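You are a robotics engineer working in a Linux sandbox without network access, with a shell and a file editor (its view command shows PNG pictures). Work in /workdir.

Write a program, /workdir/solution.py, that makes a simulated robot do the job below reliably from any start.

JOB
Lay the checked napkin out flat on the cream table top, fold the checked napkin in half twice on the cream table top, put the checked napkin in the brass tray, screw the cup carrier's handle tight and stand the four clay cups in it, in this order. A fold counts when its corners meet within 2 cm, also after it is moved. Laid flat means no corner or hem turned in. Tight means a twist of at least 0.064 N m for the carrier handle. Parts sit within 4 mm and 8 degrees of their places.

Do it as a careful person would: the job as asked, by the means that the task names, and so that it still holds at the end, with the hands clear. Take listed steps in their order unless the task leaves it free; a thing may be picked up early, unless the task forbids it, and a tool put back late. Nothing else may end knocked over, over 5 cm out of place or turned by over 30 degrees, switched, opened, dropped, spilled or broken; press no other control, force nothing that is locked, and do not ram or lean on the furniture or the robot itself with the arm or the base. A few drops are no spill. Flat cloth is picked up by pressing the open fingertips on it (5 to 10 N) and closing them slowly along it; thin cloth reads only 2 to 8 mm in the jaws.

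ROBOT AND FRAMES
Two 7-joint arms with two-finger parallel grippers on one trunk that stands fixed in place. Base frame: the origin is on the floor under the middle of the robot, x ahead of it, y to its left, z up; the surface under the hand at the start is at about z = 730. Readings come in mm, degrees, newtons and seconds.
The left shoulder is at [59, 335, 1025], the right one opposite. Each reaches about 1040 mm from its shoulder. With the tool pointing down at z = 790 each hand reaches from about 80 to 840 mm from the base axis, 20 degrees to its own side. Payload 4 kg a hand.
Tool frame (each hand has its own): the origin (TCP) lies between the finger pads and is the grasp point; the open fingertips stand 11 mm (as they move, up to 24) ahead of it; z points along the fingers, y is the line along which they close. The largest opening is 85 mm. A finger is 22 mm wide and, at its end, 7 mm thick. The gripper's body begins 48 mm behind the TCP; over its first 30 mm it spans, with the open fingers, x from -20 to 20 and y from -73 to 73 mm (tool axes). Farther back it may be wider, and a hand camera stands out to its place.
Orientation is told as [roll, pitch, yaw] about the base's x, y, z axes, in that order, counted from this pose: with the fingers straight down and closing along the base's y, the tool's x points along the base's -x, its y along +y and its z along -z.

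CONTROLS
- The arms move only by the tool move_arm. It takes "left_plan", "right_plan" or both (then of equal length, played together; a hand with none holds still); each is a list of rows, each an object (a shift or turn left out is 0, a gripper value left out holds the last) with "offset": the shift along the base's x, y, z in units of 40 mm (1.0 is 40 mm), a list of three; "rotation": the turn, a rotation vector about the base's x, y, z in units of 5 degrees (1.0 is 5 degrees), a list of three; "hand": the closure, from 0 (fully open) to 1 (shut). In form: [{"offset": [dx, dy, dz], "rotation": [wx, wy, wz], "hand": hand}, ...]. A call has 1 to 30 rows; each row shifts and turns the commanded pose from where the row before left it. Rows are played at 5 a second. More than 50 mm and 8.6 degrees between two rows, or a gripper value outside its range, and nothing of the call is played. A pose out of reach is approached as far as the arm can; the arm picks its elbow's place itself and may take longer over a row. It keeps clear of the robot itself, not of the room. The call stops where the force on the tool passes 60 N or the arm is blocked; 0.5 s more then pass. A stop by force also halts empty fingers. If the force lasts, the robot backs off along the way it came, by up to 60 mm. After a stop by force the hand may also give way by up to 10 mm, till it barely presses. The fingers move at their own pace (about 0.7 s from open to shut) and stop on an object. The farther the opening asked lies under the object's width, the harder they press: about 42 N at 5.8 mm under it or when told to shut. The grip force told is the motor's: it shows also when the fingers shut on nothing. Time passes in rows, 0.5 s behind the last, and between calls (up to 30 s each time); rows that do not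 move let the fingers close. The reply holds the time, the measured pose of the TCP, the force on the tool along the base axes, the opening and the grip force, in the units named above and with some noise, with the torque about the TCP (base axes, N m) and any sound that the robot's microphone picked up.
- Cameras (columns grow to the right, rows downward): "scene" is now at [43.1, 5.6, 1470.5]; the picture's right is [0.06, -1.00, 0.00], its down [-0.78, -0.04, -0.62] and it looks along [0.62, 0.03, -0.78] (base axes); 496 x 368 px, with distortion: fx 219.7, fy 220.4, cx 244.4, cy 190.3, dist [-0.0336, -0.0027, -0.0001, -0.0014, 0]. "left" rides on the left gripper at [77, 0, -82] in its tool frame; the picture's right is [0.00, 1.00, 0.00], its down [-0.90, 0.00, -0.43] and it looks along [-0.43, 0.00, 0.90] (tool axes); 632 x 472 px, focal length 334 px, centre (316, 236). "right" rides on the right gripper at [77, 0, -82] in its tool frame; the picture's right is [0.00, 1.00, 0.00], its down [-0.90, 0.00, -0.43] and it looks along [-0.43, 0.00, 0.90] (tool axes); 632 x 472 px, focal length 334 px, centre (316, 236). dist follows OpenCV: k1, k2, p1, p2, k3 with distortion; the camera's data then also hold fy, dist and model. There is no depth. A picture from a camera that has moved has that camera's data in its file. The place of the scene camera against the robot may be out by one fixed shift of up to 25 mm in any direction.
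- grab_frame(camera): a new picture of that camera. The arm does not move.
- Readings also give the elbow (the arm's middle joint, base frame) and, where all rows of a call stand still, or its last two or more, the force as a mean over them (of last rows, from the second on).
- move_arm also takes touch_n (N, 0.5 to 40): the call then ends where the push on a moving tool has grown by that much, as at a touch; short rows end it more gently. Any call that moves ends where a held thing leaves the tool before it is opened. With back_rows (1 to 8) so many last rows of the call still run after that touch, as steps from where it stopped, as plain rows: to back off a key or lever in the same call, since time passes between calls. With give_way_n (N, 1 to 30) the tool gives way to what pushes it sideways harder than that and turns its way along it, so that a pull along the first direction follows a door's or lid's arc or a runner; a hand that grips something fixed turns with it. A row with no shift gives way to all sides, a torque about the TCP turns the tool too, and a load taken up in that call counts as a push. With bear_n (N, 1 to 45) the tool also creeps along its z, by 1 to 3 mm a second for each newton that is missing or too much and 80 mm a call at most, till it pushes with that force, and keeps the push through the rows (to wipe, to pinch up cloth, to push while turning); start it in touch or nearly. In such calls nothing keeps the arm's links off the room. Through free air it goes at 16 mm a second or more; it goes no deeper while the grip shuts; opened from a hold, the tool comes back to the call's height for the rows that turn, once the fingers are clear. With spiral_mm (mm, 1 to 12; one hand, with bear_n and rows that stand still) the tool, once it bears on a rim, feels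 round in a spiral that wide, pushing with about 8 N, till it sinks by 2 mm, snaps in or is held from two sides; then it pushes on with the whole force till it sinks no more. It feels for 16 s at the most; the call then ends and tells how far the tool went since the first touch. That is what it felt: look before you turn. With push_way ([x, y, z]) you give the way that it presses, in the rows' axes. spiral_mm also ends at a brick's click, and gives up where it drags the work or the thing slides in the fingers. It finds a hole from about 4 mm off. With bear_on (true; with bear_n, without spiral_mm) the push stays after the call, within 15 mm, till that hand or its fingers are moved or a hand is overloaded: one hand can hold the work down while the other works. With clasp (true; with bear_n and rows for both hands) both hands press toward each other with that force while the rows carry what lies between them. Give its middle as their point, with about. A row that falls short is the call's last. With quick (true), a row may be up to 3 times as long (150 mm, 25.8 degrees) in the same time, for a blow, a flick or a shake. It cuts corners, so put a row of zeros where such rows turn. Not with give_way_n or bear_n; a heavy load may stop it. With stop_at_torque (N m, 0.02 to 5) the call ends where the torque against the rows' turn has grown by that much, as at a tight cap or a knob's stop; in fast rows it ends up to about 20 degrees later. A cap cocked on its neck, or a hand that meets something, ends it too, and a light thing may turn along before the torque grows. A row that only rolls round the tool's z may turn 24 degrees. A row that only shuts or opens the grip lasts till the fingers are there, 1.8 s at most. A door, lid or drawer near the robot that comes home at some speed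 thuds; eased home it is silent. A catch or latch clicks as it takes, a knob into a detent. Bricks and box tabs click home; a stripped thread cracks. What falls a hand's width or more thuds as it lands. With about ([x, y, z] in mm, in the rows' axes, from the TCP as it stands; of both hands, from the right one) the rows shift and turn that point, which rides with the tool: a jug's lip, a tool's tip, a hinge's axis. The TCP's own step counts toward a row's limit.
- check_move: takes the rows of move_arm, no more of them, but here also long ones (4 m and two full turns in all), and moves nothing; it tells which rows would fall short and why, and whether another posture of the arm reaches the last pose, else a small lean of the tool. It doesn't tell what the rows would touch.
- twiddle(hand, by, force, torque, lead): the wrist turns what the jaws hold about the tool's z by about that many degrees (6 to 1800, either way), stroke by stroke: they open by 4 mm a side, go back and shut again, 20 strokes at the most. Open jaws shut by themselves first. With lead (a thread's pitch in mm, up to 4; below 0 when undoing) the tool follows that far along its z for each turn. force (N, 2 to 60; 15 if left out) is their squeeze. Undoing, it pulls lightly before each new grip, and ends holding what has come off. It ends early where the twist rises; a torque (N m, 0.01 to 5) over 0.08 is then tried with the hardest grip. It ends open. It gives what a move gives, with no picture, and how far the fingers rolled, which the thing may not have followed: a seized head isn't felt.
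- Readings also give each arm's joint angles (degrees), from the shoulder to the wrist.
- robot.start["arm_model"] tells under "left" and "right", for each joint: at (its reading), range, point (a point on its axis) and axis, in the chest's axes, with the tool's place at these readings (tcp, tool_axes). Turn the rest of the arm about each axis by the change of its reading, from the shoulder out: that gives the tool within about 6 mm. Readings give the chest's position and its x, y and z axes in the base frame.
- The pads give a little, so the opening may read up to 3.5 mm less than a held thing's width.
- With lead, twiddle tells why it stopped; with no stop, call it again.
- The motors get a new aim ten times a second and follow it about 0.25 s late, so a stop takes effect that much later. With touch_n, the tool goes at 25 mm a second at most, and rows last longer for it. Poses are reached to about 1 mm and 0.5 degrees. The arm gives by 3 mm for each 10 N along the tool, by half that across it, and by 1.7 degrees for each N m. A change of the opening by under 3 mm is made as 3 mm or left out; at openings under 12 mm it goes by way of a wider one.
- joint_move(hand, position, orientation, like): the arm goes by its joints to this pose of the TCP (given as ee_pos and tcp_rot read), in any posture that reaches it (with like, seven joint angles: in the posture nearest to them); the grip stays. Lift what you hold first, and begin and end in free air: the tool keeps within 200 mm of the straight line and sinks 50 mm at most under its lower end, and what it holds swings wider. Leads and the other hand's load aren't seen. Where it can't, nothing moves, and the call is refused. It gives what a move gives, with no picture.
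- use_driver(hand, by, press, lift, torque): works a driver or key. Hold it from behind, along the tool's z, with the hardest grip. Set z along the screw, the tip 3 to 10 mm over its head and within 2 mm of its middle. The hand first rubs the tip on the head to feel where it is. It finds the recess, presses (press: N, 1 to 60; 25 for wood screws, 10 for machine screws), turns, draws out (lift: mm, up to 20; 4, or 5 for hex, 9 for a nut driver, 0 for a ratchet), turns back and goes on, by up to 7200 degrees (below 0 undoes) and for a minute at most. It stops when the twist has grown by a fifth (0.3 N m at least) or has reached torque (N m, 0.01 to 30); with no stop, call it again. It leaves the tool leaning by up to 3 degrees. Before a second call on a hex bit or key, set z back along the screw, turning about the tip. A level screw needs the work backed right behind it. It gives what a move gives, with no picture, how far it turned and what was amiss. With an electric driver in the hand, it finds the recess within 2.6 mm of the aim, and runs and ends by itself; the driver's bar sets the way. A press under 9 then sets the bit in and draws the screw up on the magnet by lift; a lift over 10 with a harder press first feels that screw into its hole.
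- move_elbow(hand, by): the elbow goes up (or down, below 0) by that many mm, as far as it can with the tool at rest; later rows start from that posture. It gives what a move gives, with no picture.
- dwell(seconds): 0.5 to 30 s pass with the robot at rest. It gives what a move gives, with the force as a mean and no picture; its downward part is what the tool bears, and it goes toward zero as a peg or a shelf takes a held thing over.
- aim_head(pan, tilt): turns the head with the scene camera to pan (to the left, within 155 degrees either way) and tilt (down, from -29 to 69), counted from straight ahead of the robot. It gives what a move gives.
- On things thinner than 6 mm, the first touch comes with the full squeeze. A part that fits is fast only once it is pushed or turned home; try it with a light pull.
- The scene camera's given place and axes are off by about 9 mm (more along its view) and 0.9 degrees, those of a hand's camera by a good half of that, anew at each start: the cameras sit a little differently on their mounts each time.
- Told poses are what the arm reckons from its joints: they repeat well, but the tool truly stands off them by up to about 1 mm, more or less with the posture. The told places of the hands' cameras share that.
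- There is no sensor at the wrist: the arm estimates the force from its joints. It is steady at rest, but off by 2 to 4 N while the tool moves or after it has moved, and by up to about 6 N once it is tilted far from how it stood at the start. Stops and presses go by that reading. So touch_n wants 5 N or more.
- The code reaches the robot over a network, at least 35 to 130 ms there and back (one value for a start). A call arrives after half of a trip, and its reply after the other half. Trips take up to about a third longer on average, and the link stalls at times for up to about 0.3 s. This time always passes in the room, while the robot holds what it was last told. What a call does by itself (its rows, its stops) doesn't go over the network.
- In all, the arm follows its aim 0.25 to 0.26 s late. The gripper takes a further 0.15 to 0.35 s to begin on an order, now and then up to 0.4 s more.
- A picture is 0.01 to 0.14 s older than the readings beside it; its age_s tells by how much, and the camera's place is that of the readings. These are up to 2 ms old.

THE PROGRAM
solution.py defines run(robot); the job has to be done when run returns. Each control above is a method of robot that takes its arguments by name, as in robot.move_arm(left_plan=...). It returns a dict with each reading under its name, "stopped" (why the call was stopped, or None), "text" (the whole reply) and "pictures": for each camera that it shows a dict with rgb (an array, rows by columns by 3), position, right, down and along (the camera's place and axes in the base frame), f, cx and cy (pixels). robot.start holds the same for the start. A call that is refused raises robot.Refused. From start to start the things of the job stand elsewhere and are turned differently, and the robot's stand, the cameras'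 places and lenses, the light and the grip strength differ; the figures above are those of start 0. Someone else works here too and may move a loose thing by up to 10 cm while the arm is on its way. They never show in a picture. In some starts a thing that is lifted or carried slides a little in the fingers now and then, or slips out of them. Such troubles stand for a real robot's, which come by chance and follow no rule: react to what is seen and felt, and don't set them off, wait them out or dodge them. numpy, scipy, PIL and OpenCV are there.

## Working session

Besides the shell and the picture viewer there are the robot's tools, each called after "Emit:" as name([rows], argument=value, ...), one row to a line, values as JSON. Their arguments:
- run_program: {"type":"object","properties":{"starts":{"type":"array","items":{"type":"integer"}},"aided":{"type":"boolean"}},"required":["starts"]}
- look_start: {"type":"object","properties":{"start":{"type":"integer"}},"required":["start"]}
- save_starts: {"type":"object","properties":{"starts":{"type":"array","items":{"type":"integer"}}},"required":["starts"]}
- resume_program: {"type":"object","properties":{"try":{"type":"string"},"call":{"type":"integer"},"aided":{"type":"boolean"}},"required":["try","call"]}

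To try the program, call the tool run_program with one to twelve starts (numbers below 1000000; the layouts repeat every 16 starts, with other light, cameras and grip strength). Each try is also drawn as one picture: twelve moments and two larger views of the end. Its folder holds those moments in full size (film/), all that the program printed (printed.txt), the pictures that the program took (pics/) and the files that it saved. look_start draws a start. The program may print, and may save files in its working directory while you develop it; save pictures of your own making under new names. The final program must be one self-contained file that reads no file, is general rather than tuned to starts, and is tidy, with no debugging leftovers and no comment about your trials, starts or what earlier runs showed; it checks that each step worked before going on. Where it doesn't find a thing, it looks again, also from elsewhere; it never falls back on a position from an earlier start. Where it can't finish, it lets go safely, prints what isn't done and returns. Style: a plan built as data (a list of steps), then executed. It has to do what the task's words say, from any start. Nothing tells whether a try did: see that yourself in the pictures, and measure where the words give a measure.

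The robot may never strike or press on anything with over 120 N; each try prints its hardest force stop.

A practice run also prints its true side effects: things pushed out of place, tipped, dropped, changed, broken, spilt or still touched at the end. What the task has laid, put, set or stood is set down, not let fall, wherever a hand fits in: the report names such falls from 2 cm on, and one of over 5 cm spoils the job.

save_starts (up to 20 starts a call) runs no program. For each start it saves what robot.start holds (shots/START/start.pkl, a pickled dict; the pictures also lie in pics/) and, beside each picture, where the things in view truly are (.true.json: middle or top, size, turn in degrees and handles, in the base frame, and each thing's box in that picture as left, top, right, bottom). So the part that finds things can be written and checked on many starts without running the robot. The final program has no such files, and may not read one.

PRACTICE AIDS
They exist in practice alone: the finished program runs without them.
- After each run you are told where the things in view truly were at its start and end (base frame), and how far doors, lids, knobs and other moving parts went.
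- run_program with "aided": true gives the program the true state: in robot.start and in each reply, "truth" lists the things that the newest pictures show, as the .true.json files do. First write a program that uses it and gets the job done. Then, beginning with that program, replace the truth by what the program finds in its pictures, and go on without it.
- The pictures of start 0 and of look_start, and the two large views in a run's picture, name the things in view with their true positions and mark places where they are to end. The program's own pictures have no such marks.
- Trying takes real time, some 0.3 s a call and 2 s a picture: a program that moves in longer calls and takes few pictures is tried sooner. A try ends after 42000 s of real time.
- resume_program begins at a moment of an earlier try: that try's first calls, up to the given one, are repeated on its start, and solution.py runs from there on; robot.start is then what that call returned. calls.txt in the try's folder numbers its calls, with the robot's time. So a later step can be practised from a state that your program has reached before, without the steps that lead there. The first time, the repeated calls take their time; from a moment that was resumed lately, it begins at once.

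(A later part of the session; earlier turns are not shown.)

```bash
cd /workdir && cat src/carrier.py src/job.py src/devjob.py tools/build.py
```

```text
from scipy.optimize import linear_sum_assignment

from cell import *

# --- The carrier, its handle and the cups ---
STUD_TOP, THREAD_START, THREAD_PITCH = 46.0, 37.0, 1.0
STROKE_YAW, STROKE, MOST_STROKES = 225.0, 130.0, 20
SEATING_TWIST, TIGHT_TWIST = 0.06, 0.15     # N m
NEAREST_CARRIER, SLANT, IMPOSSIBLE = 366.0, 41.0, -100.0


@dataclass(frozen=True)
class Grip:
    """How the left hand takes a kind of thing: the grip's height over the thing's foot, how far
    the fingertips go beyond that, the opening, the width when held, and the leans that will do."""
    height: float
    depth: float
    opening: float
    width: float
    leans: tuple

    def pose(self, foot, yaw, lean):
        pose = Pose(foot + self.height * UP, yaw, lean * heading(yaw), self.opening)
        return pose.shifted(self.depth * pose.axes()[:, 2])

    def holds(self, rig):
        return abs(rig.width(LEFT) - self.width) < 4.5


BY_STUD = Grip(CARRIER_TOP + 5, 0.0, 30.0, 6.0, (0, 6, -6))
BY_KNOB = Grip(KNOB_MIDDLE, 12.0, 50.0, 2 * HANDLE_RADIUS, (0, -6, -12, 12))
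BY_RIM = Grip(CUP_HEIGHT - 2, TCP_TO_TIP, 72.0, 2 * CUP_RADIUS - 2, (0, 6, 12, 18, 24, -6, -12, -18))


def ease(cell, pose, but):
    """How easily the left arm takes the pose. Its elbow swings out toward the wall as the wrist rolls clockwise."""
    joints = posture(LEFT, pose)
    if not joints or abs(joints[6]) > 160:
        return IMPOSSIBLE
    swivel, lift = np.radians(joints[:2])
    elbow = SHOULDER[LEFT][1] - UPPER_ARM * np.sin(lift) * np.sin(swivel) + 0.6 * joints[6]
    room = min(cell.clearance(pose, pose.width, but), cell.wall() - 78 - elbow)
    return min(room, 14) - abs(joints[6]) / 40 - np.linalg.norm(pose.lean) / 8 if room > 2 else IMPOSSIBLE


def best_yaw(cell, grip, foot, lean, but):
    """The ease of the best pose to hold a thing at that foot with that lean, and the pose."""
    poses = [grip.pose(foot, yaw, lean) for yaw in range(0, 360, 10)]
    return max(((ease(cell, pose, but), pose) for pose in poses), key=lambda option: option[0])


def plan_transfer(cell, grip, sources, targets):
    """Shares the targets out among the sources; returns the easiest pair with its two poses."""
    but = sources[0] if len(sources) == 1 else None
    picks = [[best_yaw(cell, grip, foot, lean, foot) for lean in grip.leans] for foot in sources]
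    places = [[best_yaw(cell, grip, foot, lean, but) for lean in grip.leans] for foot in targets]
    worths = np.array([[[a[0] + b[0] for a, b in zip(pick, place)] for place in places] for pick in picks])
    i, j = max(zip(*linear_sum_assignment(worths.max(2), maximize=True)), key=lambda pair: worths[pair].max())
    pick, place = (poses[worths[i, j].argmax()][1] for poses in (picks[i], places[j]))
    if worths[i, j].max() < IMPOSSIBLE / 2:
        raise Trouble(f"there is no room for the hand at {np.round(sources[i][:2]).tolist()}")
    return sources[i], targets[j], pick, place.but(width=None)


def above(pose, mm):
    return {LEFT: reachable(LEFT, pose.shifted(mm * UP))}


def take(cell, grip, foot, pose, finder):
    """Grips the thing at that foot, after a last look by the finder. Returns the pose that holds it."""
    rig = cell.rig
    cell.travel(above(pose, 70))
    found = finder(cell.look(LEFT))
    if found is None or apart(found, foot) > 9:
        raise Trouble("it does not stand where it was seen")
    pose = pose.shifted(at_height(found - foot, 0))
    rig.reach(Leg(above(pose, 45)), Leg({LEFT: pose}, speed=100), Leg({LEFT: pose.but(width=SHUT)}))
    if not grip.holds(rig):
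        let_off(cell, grip)
        raise Trouble("it is not in the jaws")
    return pose.but(width=None)


def let_off(cell, grip, rise=70):
    pose = cell.rig.pose(LEFT).but(width=grip.opening - 2)
    cell.rig.move(Leg({LEFT: pose}), Leg({LEFT: pose}, rows=2), Leg(above(pose, rise), speed=160))


def lower(cell, pose):
    """Lowers the held thing till it bears on something; returns how far above the pose that was."""
    if not cell.rig.move(Leg({LEFT: pose.shifted(-12 * UP)}, speed=25), touch_n=5):
        return -np.inf
    return cell.rig.pose(LEFT).tip[2] - pose.tip[2]


def put_back(cell, grip, pick):
    """Stands the thing, if it is still held, where it was taken."""
    if grip.holds(cell.rig):
        cell.travel(above(pick, 25), over=pick.tip[2] + 170)
        lower(cell, pick)
        let_off(cell, grip)


def plan_righting(cell, shape, height, middle, yaw):
    """The grip for a lying thing, that far from its foot, and the poses to pick it,
    to lay it on a free spot, to take it there at a slant and to hold it upright."""
    radius = np.interp(height, *shape.T)
    swing = 90 - np.degrees(np.arctan((shape[-1, 1] - shape[0, 1]) / shape[-1, 0]))
    grip = Grip(radius, min(radius - 8.5, 12), 2 * radius + 20, 2 * radius + 1, (0, 12, -12, 24, -24))
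    point = middle + (height - shape[-1, 0] / 2) * heading(yaw)
    worth, way, lean = max((ease(cell, grip.pose(point, yaw + 90 + 90 * way, lean), None), way, lean)
                           for way in (1, -1) for lean in grip.leans)
    options = [[grip.pose(spot, turn, lean), grip.pose(spot, turn, way * SLANT),
                grip.pose(spot + (height - radius) * UP, turn, way * (SLANT - swing))]
               for spot in (cell.at(x, y) for x in (-160, -100) for y in (-40, 30)) for turn in range(0, 360, 15)]
    worths = [sum(ease(cell, pose, None) for pose in poses) for poses in options]
    if min(worth, max(worths)) < IMPOSSIBLE / 2:
        raise Trouble("there is no room for the hand at the thing that lies on its side")
    return grip, grip.pose(point, yaw + 90 + 90 * way, lean), *options[np.argmax(worths)]


def stand_up(cell, shape, height, near):
    """Stands the thing that lies near that point on its foot; returns where."""
    rig = cell.rig
    middle, yaw = cell.search("the fallen thing", lambda look: find_lying(look, cell.table, shape, cell.things()), LEFT, near, 320)
    grip, pick, laid, slanted, upright = plan_righting(cell, shape, height, middle, yaw)
    take(cell, grip, middle, pick, lambda look: middle)
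    cell.travel(above(laid.but(width=None), 12))
    lower(cell, laid.but(width=None))
    rig.reach(Leg({LEFT: laid}), Leg({LEFT: laid}, rows=2), Leg({LEFT: slanted}), Leg({LEFT: slanted.but(width=SHUT)}))
    slanted, upright = slanted.but(width=None), upright.but(width=None)
    rig.reach(Leg(above(slanted, height + 10), speed=150), Leg(above(upright, 20)))
    if not grip.holds(rig) or abs(lower(cell, upright)) > 12:
        raise Trouble("the fallen thing does not stand on its foot")
    free = rig.pose(LEFT).but(width=grip.opening)
    rig.reach(Leg({LEFT: free}), Leg({LEFT: free}, rows=3), Leg({LEFT: free.shifted(-45 * free.axes()[:, 2])}, speed=120),
              Leg({LEFT: Pose(at_height(free.tip, CLEAR_Z), free.yaw)}))
    return at_height(upright.tip - grip.depth * upright.axes()[:, 2], TABLE_Z)


def see_carrier(cell):
    """Finds the carrier; True if its handle stands on it."""
    cell.carrier = cell.search("the carrier", lambda look: find_carrier(look, cell.table), LEFT,
                               cell.carrier[0] + [30, -70, CARRIER_TOP], 340, {RIGHT: cell.resting(RIGHT)})
    foot = cell.carrier[0] + THREAD_START * UP
    mounted = shows_foot(cell.last_look, foot)
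    cell.handle = foot if mounted else cell.handle
    return mounted


def draw_carrier(cell):
    """Slides the carrier a little where the wall or the arm's own shoulder would be too near for the hand."""
    cell.travel({LEFT: looking(LEFT, cell.at(-60, 270), 500), RIGHT: cell.resting(RIGHT)})
    cell.note_standing(cell.look(LEFT))
    mounted = see_carrier(cell)
    middle, yaw = cell.carrier
    shift = np.clip(middle, [NEAREST_CARRIER, -np.inf, 0], [np.inf, cell.wall() - WALL_ROOM + 4, np.inf]) - middle
    if np.linalg.norm(shift) < 8:
        return
    grip, foot = (BY_KNOB, cell.handle) if mounted else (BY_STUD, middle)
    _, _, pick, _ = plan_transfer(cell, grip, [foot], [foot + shift])
    pick = take(cell, grip, foot, pick, lambda look: (follow_carrier(look, cell.carrier) or [None])[0])
    cell.rig.reach(Leg({LEFT: pick.shifted(shift)}, speed=60), Leg({LEFT: pick.shifted(shift)}))
    let_off(cell, grip)
    cell.carrier = (middle + shift, yaw)
    see_carrier(cell)
    if apart(cell.carrier[0], middle + shift) > 10:
        raise Trouble("the carrier has not come along")


def see_handle(cell):
    """Finds the loose handle, and stands it up if it has fallen."""
    def note(look):
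        cell.handle = find_handle(look, cell.table)
        return [None] if cell.handle is not None else find_lying(look, cell.table, HANDLE_SHAPE, cell.things())

    near = cell.at(0, 220) if cell.handle is None else at_height(cell.handle, TABLE_Z)
    for _ in range(3):
        lying = cell.search("the handle", note, LEFT, near - [110, 0, 0], 420)[0]
        if lying is None:
            return
        near = stand_up(cell, HANDLE_SHAPE, KNOB_MIDDLE, lying)
    raise Trouble("the handle does not stay upright")


def set_handle(cell):
    """Stands the handle on the carrier's stud."""
    if see_carrier(cell):
        return
    see_handle(cell)
    foot, _, pick, place = plan_transfer(cell, BY_KNOB, [cell.handle], [cell.carrier[0] + THREAD_START * UP])
    pick = take(cell, BY_KNOB, foot, pick, lambda look: find_handle(look, cell.table))
    try:
        cell.travel(above(place, 18), over=pick.tip[2] + CUP_HEIGHT + 20)
        carrier = follow_carrier(cell.look(LEFT), cell.carrier)
        if not carrier or not BY_KNOB.holds(cell.rig):
            raise Trouble("the handle is not over the stud")
        place, cell.carrier = place.shifted(carrier[0] - cell.carrier[0]), carrier
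        cell.rig.reach(Leg(above(place, 15), rows=2))
        if lower(cell, place) > 5:
            cell.rig.call("move_arm", left_plan=[{}] * 5, bear_n=8, spiral_mm=6, push_way=[0, 0, -1])
        cell.look(LEFT)
        if abs(cell.rig.pose(LEFT).tip[2] - place.tip[2]) > 4:
            raise Trouble("the handle does not go onto the stud")
    except Trouble:
        put_back(cell, BY_KNOB, pick)
        raise
    cell.handle = at_height(cell.carrier[0] + cell.rig.pose(LEFT).tip - place.tip, TABLE_Z + THREAD_START)
    let_off(cell, BY_KNOB, 0)


def twist_borne(cell):
    """Turns the handle on a little, pressing the carrier onto the table; returns the twist that it then bears."""
    rig = cell.rig
    rig.call("move_arm", left_plan=[{"hand": 1.0}])
    loaded = rig.call("move_arm", left_plan=[{}] * 2 + [{"rotation": [0, 0, -0.3]}] * 4, bear_n=4)["left_wrist_torque"][2]
    return loaded - rig.call("move_arm", left_plan=[{"hand": closure(BY_KNOB.width + 14)}])["left_wrist_torque"][2]


def tighten(cell):
    """Turns the handle in short strokes, which keep the elbow off the wall, till it bears a good twist."""
    rig = cell.rig
    start = BY_KNOB.pose(cell.handle, STROKE_YAW, 0).but(width=BY_KNOB.width + 14)
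    if apart(rig.pose(LEFT).tip, start.tip) > 10:
        cell.travel(above(start, 50))
    for _ in range(MOST_STROKES):
        rig.reach(Leg({LEFT: start}))
        stopped = rig.call("twiddle", hand=LEFT, by=STROKE, lead=THREAD_PITCH, torque=SEATING_TWIST)["stopped"]
        if stopped and twist_borne(cell) > TIGHT_TWIST:
            return let_off(cell, BY_KNOB)
    raise Trouble("the handle does not come tight")


def holes(cell):
    middle, yaw = cell.carrier
    return [middle + HOLE_OUT * heading(yaw + angle) + CUP_SEAT * UP for angle in (45, 135, 225, 315)]


def see_cups(cell):
    """Finds all four cups upright, or else returns where one lies on its side."""
    def note(look):
        cell.carrier = follow_carrier(look, cell.carrier) or find_carrier(look, cell.table) or cell.carrier
        cell.handle = cell.carrier[0] + THREAD_START * UP
        cell.note_cups(look, [hole for hole in holes(cell) if hole_filled(look, hole)]
                       + [cup for cup in find_cups(look, cell.table) if apart(cup, cell.carrier[0]) > CARRIER_HALF + 20])
        return [None] if len(cell.cups) == 4 else find_lying(look, cell.table, CUP_SHAPE, cell.things())

    middle = at_height(np.mean(cell.cups + 2 * [cell.carrier[0]], axis=0), TABLE_Z)
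    cell.cups = []
    return cell.search("one of the cups", note, LEFT, middle, 480)[0]


def loose_cups(cell):
    return [cup for cup in cell.cups if cup[2] < TABLE_Z + 1]


def stand_cup(cell):
    """Stands one of the loose cups in one of the empty holes."""
    empty = [hole for hole in holes(cell) if all(apart(cup, hole) > 20 for cup in cell.cups)]
    foot, hole, pick, place = plan_transfer(cell, BY_RIM, loose_cups(cell), empty)
    pick = take(cell, BY_RIM, foot, pick, lambda look: follow_cup(look, foot))
    try:
        cell.travel(above(place, 36), over=pick.tip[2] + THREAD_START + HANDLE_HEIGHT + 12)
        cell.carrier = follow_carrier(cell.look(LEFT), cell.carrier) or cell.carrier
        if not BY_RIM.holds(cell.rig):
            raise Trouble("the cup has slipped out of the hand")
        planned, hole = hole, min(holes(cell), key=lambda other: apart(other, hole))
        place = place.shifted(hole - planned)
        cell.rig.reach(Leg(above(place, 33)))
        if not -8 < lower(cell, place) < 14:
            raise Trouble("the cup does not go into its hole")
    except Trouble:
        put_back(cell, BY_RIM, pick)
        raise
    let_off(cell, BY_RIM)
    cell.cups = [hole if cup is foot else cup for cup in cell.cups]


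def stand_cups(cell):
    """Goes on till a look shows all four cups in the carrier."""
    for _ in range(5):
        lying = see_cups(cell)
        if lying is not None:
            cell.cups.append(stand_up(cell, CUP_SHAPE, 44, lying))
        elif not loose_cups(cell):
            return
        while lying is None and loose_cups(cell):
            stand_cup(cell)
    raise Trouble("a cup does not stay in the carrier")
from carrier import *
from cloth import *

# --- The job ---


def let_go(cell):
    """Sets down what is still held, opens the hands and lifts them off the table."""
    rig = cell.rig
    if cell.table is None:
        return
    for side in (LEFT, RIGHT):
        with suppress(Trouble):
            if has_cloth(rig, side) and not cell.folded_away:
                put_down(cell, side)
            pose = rig.pose(side)
            if rig.reading[f"{side}_grasp_force"] > 3 and rig.width(side) > MOST_CLOTH:
                rig.move(Leg({side: pose.but(tip=at_height(pose.tip, TABLE_Z))}, speed=25), touch_n=5)
    with suppress(Trouble):
        free = {side: rig.pose(side).but(width=min(max(rig.width(side) + 12, 28), OPEN)) for side in (LEFT, RIGHT)}
        rig.move(Leg(free), Leg(free, rows=3), Leg({side: reachable(side, pose.but(
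            tip=at_height(pose.tip, max(pose.tip[2], CLEAR_Z + 50)))) for side, pose in free.items()}))
    for side in (LEFT, RIGHT):
        if abs(rig.reading[f"{side}_joint angles"][2]) > 50 or rig.reading[f"{side}_joint angles"][5] < 0:
            with suppress(Trouble):
                rig.swing(side, cell.resting(side))


def clear_hands(cell):
    cell.travel({side: cell.resting(side) for side in (LEFT, RIGHT)})


@dataclass(frozen=True)
class Step:
    """The action raises Trouble unless it finds its aim reached. After that, `resume` tells
    with which action to go on; without one, the same action is tried again."""
    aim: str
    action: callable
    tries: int = 4
    resume: callable = None


PLAN = [
    Step("find how the hand cameras sit", calibrate),
    Step("find the table and the things on it", survey),
    Step("make room for the napkin", park_tray),
    Step("lay the napkin out flat", lay_flat, 3),
    Step("fold the napkin in half", fold_first, 4, napkin_needs),
    Step("fold the napkin in half again", fold_second, 4, napkin_needs),
    Step("draw the tray up", fetch_tray),
    Step("put the napkin in the tray", put_in_tray, 4, napkin_needs),
    Step("slide the tray back to its place", return_tray),
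    Step("make room round the carrier", draw_carrier),
    Step("stand the handle on the carrier's stud", set_handle, 6),
    Step("screw the handle tight", tighten, 4, lambda cell: set_handle),
    Step("stand the four cups in the carrier", stand_cups, 10),
    Step("take the hands clear", clear_hands),
]


def execute(cell, plan):
    actions = [step.action for step in plan]
    failures, index, resume = [0] * len(plan), 0, None
    while index < len(plan):
        try:
            index, resume = actions.index(resume(cell)) if resume else index, None
            plan[index].action(cell)
            index += 1
        except (Trouble, ValueError, cv2.error) as trouble:
            print(f"Could not {plan[index].aim}: {trouble}.")
            let_go(cell)
            failures[index] += 1
            resume = plan[index].resume
            if failures[index] == plan[index].tries:
                print("Not done: " + "; ".join(step.aim for step in plan[index:-1]) + ".")
                return
    print("The job is done.")


def run(robot):
    execute(Cell(Rig(robot)), PLAN)
"""Runs the plan with logging (aided)."""
from devcar import *
import job
TOP=[0,3]
def nap_after(n,c,*a,**k):
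    d=c.rig; t=d.truth.get('checked napkin',[None])[0]; save(c)
    o=f"[{d.n}] nap {n.spread:.2f} s{r0(side_lengths(n.quadrangle()))} b{r0(n.blunt())}"
    if n.spread>.85: q=[x.tip for x in n.four_corners()]; o+=f" tips {apart(q[0],q[2]):.0f}/{apart(q[1],q[3]):.0f}"
    if t:
        k=np.array(t['own_corners']); D=lambda i,j:round(np.linalg.norm(k[i]-k[j])); g=sorted(D(i,j) for i,j in combinations(range(4),2))
        if g[-1]<70: o+=f" | GAP {g[-1]} {[r0((k[i]-[*k.mean(0)[:2],730])*[1,-1,1]) for i in ORDER]}"
        elif g[1]<40:
            f=sorted(range(4),key=lambda i:-k[i,0]); up=lambda p:sorted(p,key=lambda i:i in TOP); a,b=up(f[:2]),up(f[2:])
            o+=f" | top-bot far{a}{r0(k[a[1]]-k[a[0]])} near{b}{r0(k[b[1]]-k[b[0]])} len {D(a[0],b[0])}/{D(a[1],b[1])}"
        elif t['lies_open']>.9: o+=f" | {t['lies_open']} diag {D(0,2)}/{D(1,3)} {r0(k-c.table)}"; TOP[:]=np.argsort(k[:,0])[2:].tolist()
        else: o+=f" | {t['lies_open']}"
    log(o)
import devrun
devrun.NAP=nap_after
BANDS=devrun.BANDS
def ts(look,point,way,band=12.0):
    v=find.to_stripe(look,point,way,band)
    if band in (2,3,9): BANDS.append(round(v,1))
    return v
cloth.to_stripe=ts
RIG=[]
def stack(c,tag,flat=False):
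    d=c.rig; d.pic(RIGHT); k=d.corners()-at_height(d.pose(RIGHT).tip,730)
    q=np.c_[k[:,0],-k[:,1],k[:,2]]; g=max(np.linalg.norm(a-b) for a,b in combinations(k,2))
    o=sorted(range(4),key=lambda i:(q[i,0]>0,(i in TOP)!=(q[i,0]<0))) if flat else ORDER
    ORDER[:]=o
    log(f'   [{d.n}] {tag} w{d.width(LEFT)}/{d.width(RIGHT)}','' if flat else f'gap {g:.0f}',*[f'{n}{r0(q[i])}' for n,i in zip('ABCD',o)])
ORDER=[0,1,2,3]
def before_drape(c,yaws,*a):
    if yaws==(180,0): stack(c,'held',a[-1] is not cloth.TRAY_DRAPE)
def after_drape(r,c,yaws,*a):
    if yaws==(180,0): stack(c,'laid')
wrapf(cloth,'drape',after_drape,before_drape)
wrapf(cloth,'scoop',lambda r,c:(log('   scoop',*c.rig.grips[-3:]),c.rig.grips.clear()))
def logged(f):
    def g(c):
        f(c); save(c); log(f"[{c.rig.n}] t={c.rig.reading['time_s']:.0f} rt={time.time()-c.rig.t0:.0f} done {f.__name__}") if f.__name__ in LOUD else None
    return g
LOUD={'survey','lay_flat','fold_first','fold_second','put_in_tray','set_handle','tighten','stand_cups'}
def go(c,first='calibrate',last='clear_hands',skip=()):
    RIG[:]=[c.rig]
    names=[s.action.__name__ for s in job.PLAN]
    plan=[replace(s,tries=1 if s.action.__name__=='lay_flat' else min(s.tries,2) if 'fold' in s.aim else s.tries) for s in job.PLAN[:names.index(last)+1] if s.action.__name__ not in skip]
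    job.lay_flat.__defaults__=(6,)
    W={s.action:logged(s.action) for s in plan}; begun=[False]
    def gate(f):
        def g(c):
            begun[0]|=f.__name__==first
            if begun[0]: W[f](c)
        return g
    G={f:gate(f) for f in W}
    job.execute(c,[replace(s,action=G[s.action],resume=s.resume and (lambda c,r=s.resume:G[r(c)])) for s in plan])
    log('elbow room',round(c.wall()-c.rig.maxelbow))
"""Concatenates the modules into one self-contained file."""
import re,sys
MODS=['motion','sight','find','cell','cloth','carrier','job']
DOC=open('/workdir/src/header.txt').read()
body=[]
for m in MODS:
    s=open(f'/workdir/src/{m}.py').read()
    body.append(re.sub(r'^(from \S+ import .*|import .*)\n','',s,flags=re.M).strip('\n'))
out=DOC+'\n'+'\n\n\n'.join(body)+'\n'
path=sys.argv[1] if len(sys.argv)>1 else '/workdir/solution.py'
open(path,'w').write(out); compile(out,path,'exec')
names=re.findall(r'^(?:def|class) (\w+)',out,re.M); assert len(names)==len(set(names)),[n for n in names if names.count(n)>1]
print(path,len(out.split('\n')),'lines')
```

```bash
cd /workdir && sed -n 292,325p src/find.py; cat src/dev.py src/devrun.py src/devcar.py; cat tools/looks.py tools/ed.py
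```

```text
        self.mask = cv2.fillPoly(np.zeros(red.shape, np.uint8), [outline], 1)
        self.ground = ground
        self.spread = cv2.contourArea(outline) / NAPKIN_SIDE ** 2
        self.middle = ground.place(np.argwhere(self.mask).mean(0)[::-1])
        self.outline = self.even_steps(outline + ground.origin)
        slope = cv2.Sobel(red, cv2.CV_32F, 1, 0) + 1j * cv2.Sobel(red, cv2.CV_32F, 0, 1)
        self.weave = slope ** 4 / (np.abs(slope) ** 2 + 1e-6) * cv2.erode(self.mask, disc(4))

    @staticmethod
    def even_steps(outline):
        """The outline in steps of 1 mm, anticlockwise."""
        if cv2.contourArea(np.float32(outline), oriented=True) < 0:
            outline = outline[::-1]
        loop = gaussian_filter1d(outline.astype(float), 1.5, axis=0, mode="wrap")
        loop = np.vstack([loop, loop[:1]])
        way = np.r_[0, np.cumsum(np.linalg.norm(np.diff(loop, axis=0), axis=1))]
        steps = np.arange(int(way[-1]))
        return np.c_[np.interp(steps, way, loop[:, 0]), np.interp(steps, way, loop[:, 1]), np.full(len(steps), TABLE_Z)]

    def corners(self):
        """Where the outline sticks out."""
        def along(mm):
            return np.roll(self.outline, -mm, axis=0)

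        ahead, back = along(22) - self.outline, along(-22) - self.outline
        angles = np.degrees(np.arctan2(np.cross(ahead, back)[:, 2], (ahead * back).sum(1))) % 360
        corners = []
        for i in np.flatnonzero((angles == minimum_filter1d(angles, 37, mode="wrap")) & (angles < 140)):
            ahead, back = (unit(along(26 * way)[i] - along(5 * way)[i]) for way in (1, -1))
            inward = unit(ahead + back)
            near = np.linalg.norm(self.ground.points - self.outline[i] - 24 * inward, axis=2) < 26
            weave = self.weave[near].sum() / (np.abs(self.weave[near]).sum() + 1e-6)
            square = -np.real(weave * np.exp(-4j * np.radians(azimuth(inward))))
            corners.append(Corner(self.outline[i] - inward, inward, np.degrees(np.arccos(ahead @ back)), square))
"""Development helpers for experiments."""
import json, time, pickle
import numpy as np
from scipy.spatial.transform import Rotation as Rot, Slerp
DOWN=np.diag([-1.,1.,-1.])
def rot(yaw=0,pitch=0,roll=0):
    return Rot.from_euler('xyz',[roll,pitch,yaw],degrees=True).as_matrix()@DOWN
def trot(R,axis,deg):
    return R@Rot.from_euler(axis,deg,degrees=True).as_matrix()
class Dev:
    def __init__(s,robot):
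        s.r=robot; s.st=robot.start; s.n=0; s.truth=robot.start.get('truth'); s.t0=time.time()
        if 'left_ee_pos' not in s.st: s.call('dwell',seconds=0.5)
    def call(s,name,**k):
        r=getattr(s.r,name)(**k); s.n+=1
        if 'left_ee_pos' in r: s.st=r
        if r.get('truth'): s.truth=r['truth']
        if r.get('stopped'): print('  stopped:',r['stopped'])
        s.last=r
        return r
    def pos(s,a): return np.array(s.st[a+'_ee_pos'],float)
    def R(s,a):
        r,p,y=s.st[a+'_tcp_rot']; return rot(y,p,r)
    def thing(s,name):
        return [t for t in s.truth if t['name']==name]
    def nap(s):
        t=s.thing('checked napkin'); return t[0] if t else None
    def show(s,tag,arms=('left','right')):
        o=f"[{s.n}] t={s.st['time_s']} rt={time.time()-s.t0:.0f} {tag}:"
        for a in arms: o+=f" {a[0]} {s.st[a+'_ee_pos']} {s.st[a+'_tcp_rot']} w{s.st[a+'_width']} g{s.st[a+'_grasp_force']} F{s.st[a+'_wrist_force']}"
        print(o)
    def shown(s):
        n=s.nap()
        if n: print('     nap',np.array(n['own_corners']).astype(int).tolist(),'top',n['top_z'],'open',n['lies_open'],{k:v for k,v in n.items() if k not in('name','centre','corners','top_z','own_corners','lies_open','box')})
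    def pic(s,cam):
        r=s.call('grab_frame',camera=cam)
        p=r['pictures'][cam]
        json.dump({'truth':r.get('truth'),'st':{k:v for k,v in s.st.items() if k not in('pictures','text','truth','arm_model')}},open(f'pics/{s.n:03d}_{cam}.info.json','w'))
        return p
    def rows(s,segs):
        """segs: list of dict(left=(p,R,g),right=(p,R,g),step=,n=)"""
        arms=[a for a in('left','right') if any(a in g for g in segs)]
        cur={a:[s.pos(a),s.R(a)] for a in arms}
        out={a:[] for a in arms}
        for g in segs:
            n=g.get('n',1); d={}
            for a in arms:
                p,R,h=g.get(a,(None,None,None))
                dp=np.zeros(3) if p is None else np.array(p,float)-cur[a][0]
                dr=np.zeros(3) if R is None else Rot.from_matrix(R@cur[a][1].T).as_rotvec(degrees=True)
                n=max(n,int(np.ceil(np.linalg.norm(dp)/g.get('step',45))),int(np.ceil(np.linalg.norm(dr)/g.get('turn',8))))
                d[a]=(dp,dr,h)
                cur[a][0]=cur[a][0]+dp
                if R is not None: cur[a][1]=R
            for a in arms:
                dp,dr,h=d[a]
                for i in range(n):
                    row={'offset':(dp/n/40).tolist(),'rotation':(dr/n/5).tolist()}
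                    if h is not None:
                        row['hand']=float(h) if np.isscalar(h) else float(h[0]+(h[1]-h[0])*(i+1)/n)
                    out[a].append(row)
        return out
    def path(s,*segs,**k):
        out=s.rows(segs); N=len(next(iter(out.values())))
        for i in range(0,N,30):
            r=s.call('move_arm',**{a+'_plan':v[i:i+30] for a,v in out.items()},**k)
            if r['stopped']: break
        return r
    def go(s,a,p=None,R=None,h=None,step=45,n=1,**k):
        return s.path({a:(p,R,h),'step':step,'n':n},**k)
import os
def startno(): return int(os.getcwd().split('start')[-1].split('_')[0])
def hand_for(w): return float(np.interp(w,[0,9.5,16.8,33.8,42.3,85.1],[1,0.9,0.8,0.6,0.5,0]))
def unit(v):
    v=np.array(v,float); return v/np.linalg.norm(v)
def az(deg): return np.array([np.cos(np.radians(deg)),np.sin(np.radians(deg)),0.])
"""Development wrapper: runs steps with logging; keeps the cell's state for resumed tries."""
import sys, traceback, copy, glob
from dev2 import *
import find, cell as cellmod, cloth
from cloth import *
def r0(a): return np.round(np.array(a,float)).astype(int).tolist()
def log(*a): print(*[str(x).replace(', ',',') for x in a],flush=True)
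def wrapf(mod,name,after=None,before=None):
    f=getattr(mod,name)
    def g(*a,**k):
        if before: before(*a,**k)
        try: r=f(*a,**k)
        except Trouble:
            if after and getattr(after,'always',0): after(None,*a,**k)
            raise
        if after: after(r,*a,**k)
        return r
    setattr(mod,name,g)
def save(c):
    st={k:v for k,v in c.__dict__.items() if k not in('rig',)}
    pickle.dump({k:v for k,v in st.items() if k not in('last_look','napkin')},open('state.pkl','wb')); pickle.dump((c.mounts,c.rig.truth),open('mounts.pkl','wb'))
    os.makedirs('states',exist_ok=True); pickle.dump({k:v for k,v in st.items() if k not in('last_look','napkin')},open(f'states/{c.rig.n:03d}.pkl','wb'))
def nap_after(n,c,*a,**k):
    d=c.rig; t=d.truth.get('checked napkin',[None])[0]; save(c)
    log(f"[{d.n}] t={d.reading['time_s']:.0f} rt={time.time()-d.t0:.0f} nap {n.spread:.2f} sides{r0(side_lengths(n.quadrangle()))} blunt{r0(n.blunt())}",
        f"box{r0(side_lengths(n.box())[:2])}",t and f"| {t['lies_open']} {r0(np.array(t['own_corners'])-c.table)} gaps{sorted(r0([np.linalg.norm(np.subtract(a,b)) for a,b in combinations(t['own_corners'],2)]))}")
BANDS=[]
def pinch_after(r,c,poses,*a,**k):
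    d=c.rig
    if r and k.get('aim'): log('   aim',*[f"{s[0]}{np.round(r[s].tip-poses[s].tip,1)[:2].tolist()} at{np.round(d.pose(s).tip-r[s].tip,1).tolist()}" for s in r],BANDS); BANDS.clear()
    pass; log('   pinch',*[f"{s[0]}{r0(p.tip[:2]-c.table[:2])} y{p.yaw%360:.0f} l{np.linalg.norm(p.lean):.0f} " for s,p in poses.items()],*d.grips[-4:]); d.grips=[]
pinch_after.always=1
NAP=nap_after
wrapf(cloth,'see_napkin',lambda *a,**k:NAP(*a,**k)); wrapf(cloth,'pinch',pinch_after)
def lay_after(r,c,poses,lead): log('   laid',lead,round(apart(c.rig.pose(LEFT).tip,c.rig.pose(RIGHT).tip)-14),f'rt{time.time()-c.rig.t0:.0f}')
wrapf(cloth,'lay_hem',lay_after)
def start(robot,state=None):
    c=Cell(DevRig(robot))
    if state: c.__dict__.update(pickle.load(open('/workdir/runs/'+state,'rb')))
    return c
def steps(c,*fs):
    for f in fs:
        try: f(c)
        except Trouble as e: log('TROUBLE in',f.__name__,e); return False
        except Exception: traceback.print_exc(file=sys.stdout); return False
        save(c); log(f"[{c.rig.n}] t={c.rig.reading['time_s']:.0f} rt={time.time()-c.rig.t0:.0f} done {f.__name__}")
    return True
from devrun import *
import carrier
from carrier import *
def tr(c,name): return [(r0(np.array(t['centre'])-c.table),round(t['yaw']),t['tilt']) for t in c.rig.truth.get(name,[])]
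def hand(c): p=c.rig.pose(LEFT); return f"L{r0(p.tip-c.table)} y{p.yaw:.0f} l{np.dot(p.lean,heading(p.yaw)):.0f} w{c.rig.width(LEFT)} er{c.wall()-c.rig.reading['left_elbow'][1]:.0f}"
def take_after(r,c,grip,foot,*a):
    if not c.rig.truth: return
    t=[t for n in('cup carrier','carrier handle','clay tea cup') for t in c.rig.truth.get(n,[])]; t=min(t,key=lambda t:apart(t['centre'],foot))
    log(f'  [{c.rig.n}] take',t['name'][-6:],hand(c),r and f"err{np.round((r.tip-grip.depth*r.axes()[:,2]-t['centre'])[:2],1).tolist()}")
take_after.always=1
wrapf(carrier,'take',take_after)
def lower_after(r,c,pose):
    k=c.rig.thing('cup carrier'); log(f'  [{c.rig.n}] lower {r:.1f}',hand(c),f"carr err{np.round((c.carrier[0]-k['centre'])[:2],1).tolist()} {wrap(c.carrier[1]-k['yaw'],90):.1f}")
wrapf(carrier,'lower',lower_after)
def car_after(r,c): save(c); log(f'  [{c.rig.n}] carrier',r,tr(c,'cup carrier'),'h',tr(c,'carrier handle'))
wrapf(carrier,'see_carrier',car_after)
def cups_after(r,c): save(c); log(f'  [{c.rig.n}] cups',len(c.cups),'loose',len(loose_cups(c)),'lying',r is not None and r0(r-c.table),*([] if len(c.cups)==4 else [tr(c,'clay tea cup')]))
wrapf(carrier,'twist_borne',lambda r,c:log(f'  twist {r:.2f}',c.rig.tw))
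cups_after.always=1
wrapf(carrier,'see_cups',cups_after)
def plan_after(r,c,shape,h,m,yaw): log('  righting',r0(m-c.table),yaw,[f'{r0(p.tip-c.table)} y{p.yaw%360:.0f} l{np.dot(p.lean,heading(p.yaw)):.0f}' for p in r[1:]])
wrapf(carrier,'plan_righting',plan_after)
def up_after(r,c,*a): c.rig.pic(LEFT); log(f'  [{c.rig.n}] stood',r is not None and r0(r-c.table),tr(c,'clay tea cup' if len(a[0])==2 else 'carrier handle'))
up_after.always=1
wrapf(carrier,'stand_up',up_after)
def mask_napkin(c):
    k=c.rig.corners(); m=k.mean(0); pts=np.linspace(m+1.25*(k-m),m+1.25*(np.roll(k,1,0)-m),20).reshape(-1,3)+8*UP; old=Cell.things
    Cell.things=lambda s,but=None: old(s,but)+[pts]
def retry(c,*fs):
    for f in fs:
        for k in range(3):
            if steps(c,f): break
        else: return
"""Helpers to rebuild Looks from saved shots."""
import sys,glob,pickle; sys.path.insert(0,'/workdir/src')
from cloth import *
class R(Rig):
    def __init__(s,r): s.reading=r
def shots(run):
    st=sorted(glob.glob(run+'/states/*.pkl'))
    if not st: return
    S=pickle.load(open(st[-1],'rb'))
    for f in sorted(glob.glob(run+'/shots/*.pkl')):
        d=pickle.load(open(f,'rb')); t=[x for x in d['truth'] or [] if x['name']=='checked napkin']
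        if t and d['cam']!='scene': yield f,d,t[0],S
def mk(d,S):
    r=R(d['reading']); c=d['cam']; return Look(d['pic'],S['mounts'][c],r.pose(c),r.width(c),S['tints'].get(c))
import re
def sub(path,a,b,n=1):
    s=open(path).read(); assert s.count(a)>=1,(path,a); open(path,'w').write(s.replace(a,b,n))
def subf(path,name,new):
    s=open(path).read(); r=re.compile(r'^def '+name+r'\(.*?(?=^def |^@|^class |\Z)',re.S|re.M); assert r.search(s),name
    last=r.search(s).end()==len(s)
    open(path,'w').write(r.sub(lambda m:(new.strip('\n')+('\n' if last else '\n\n\n')) if new else '',s,1))
```

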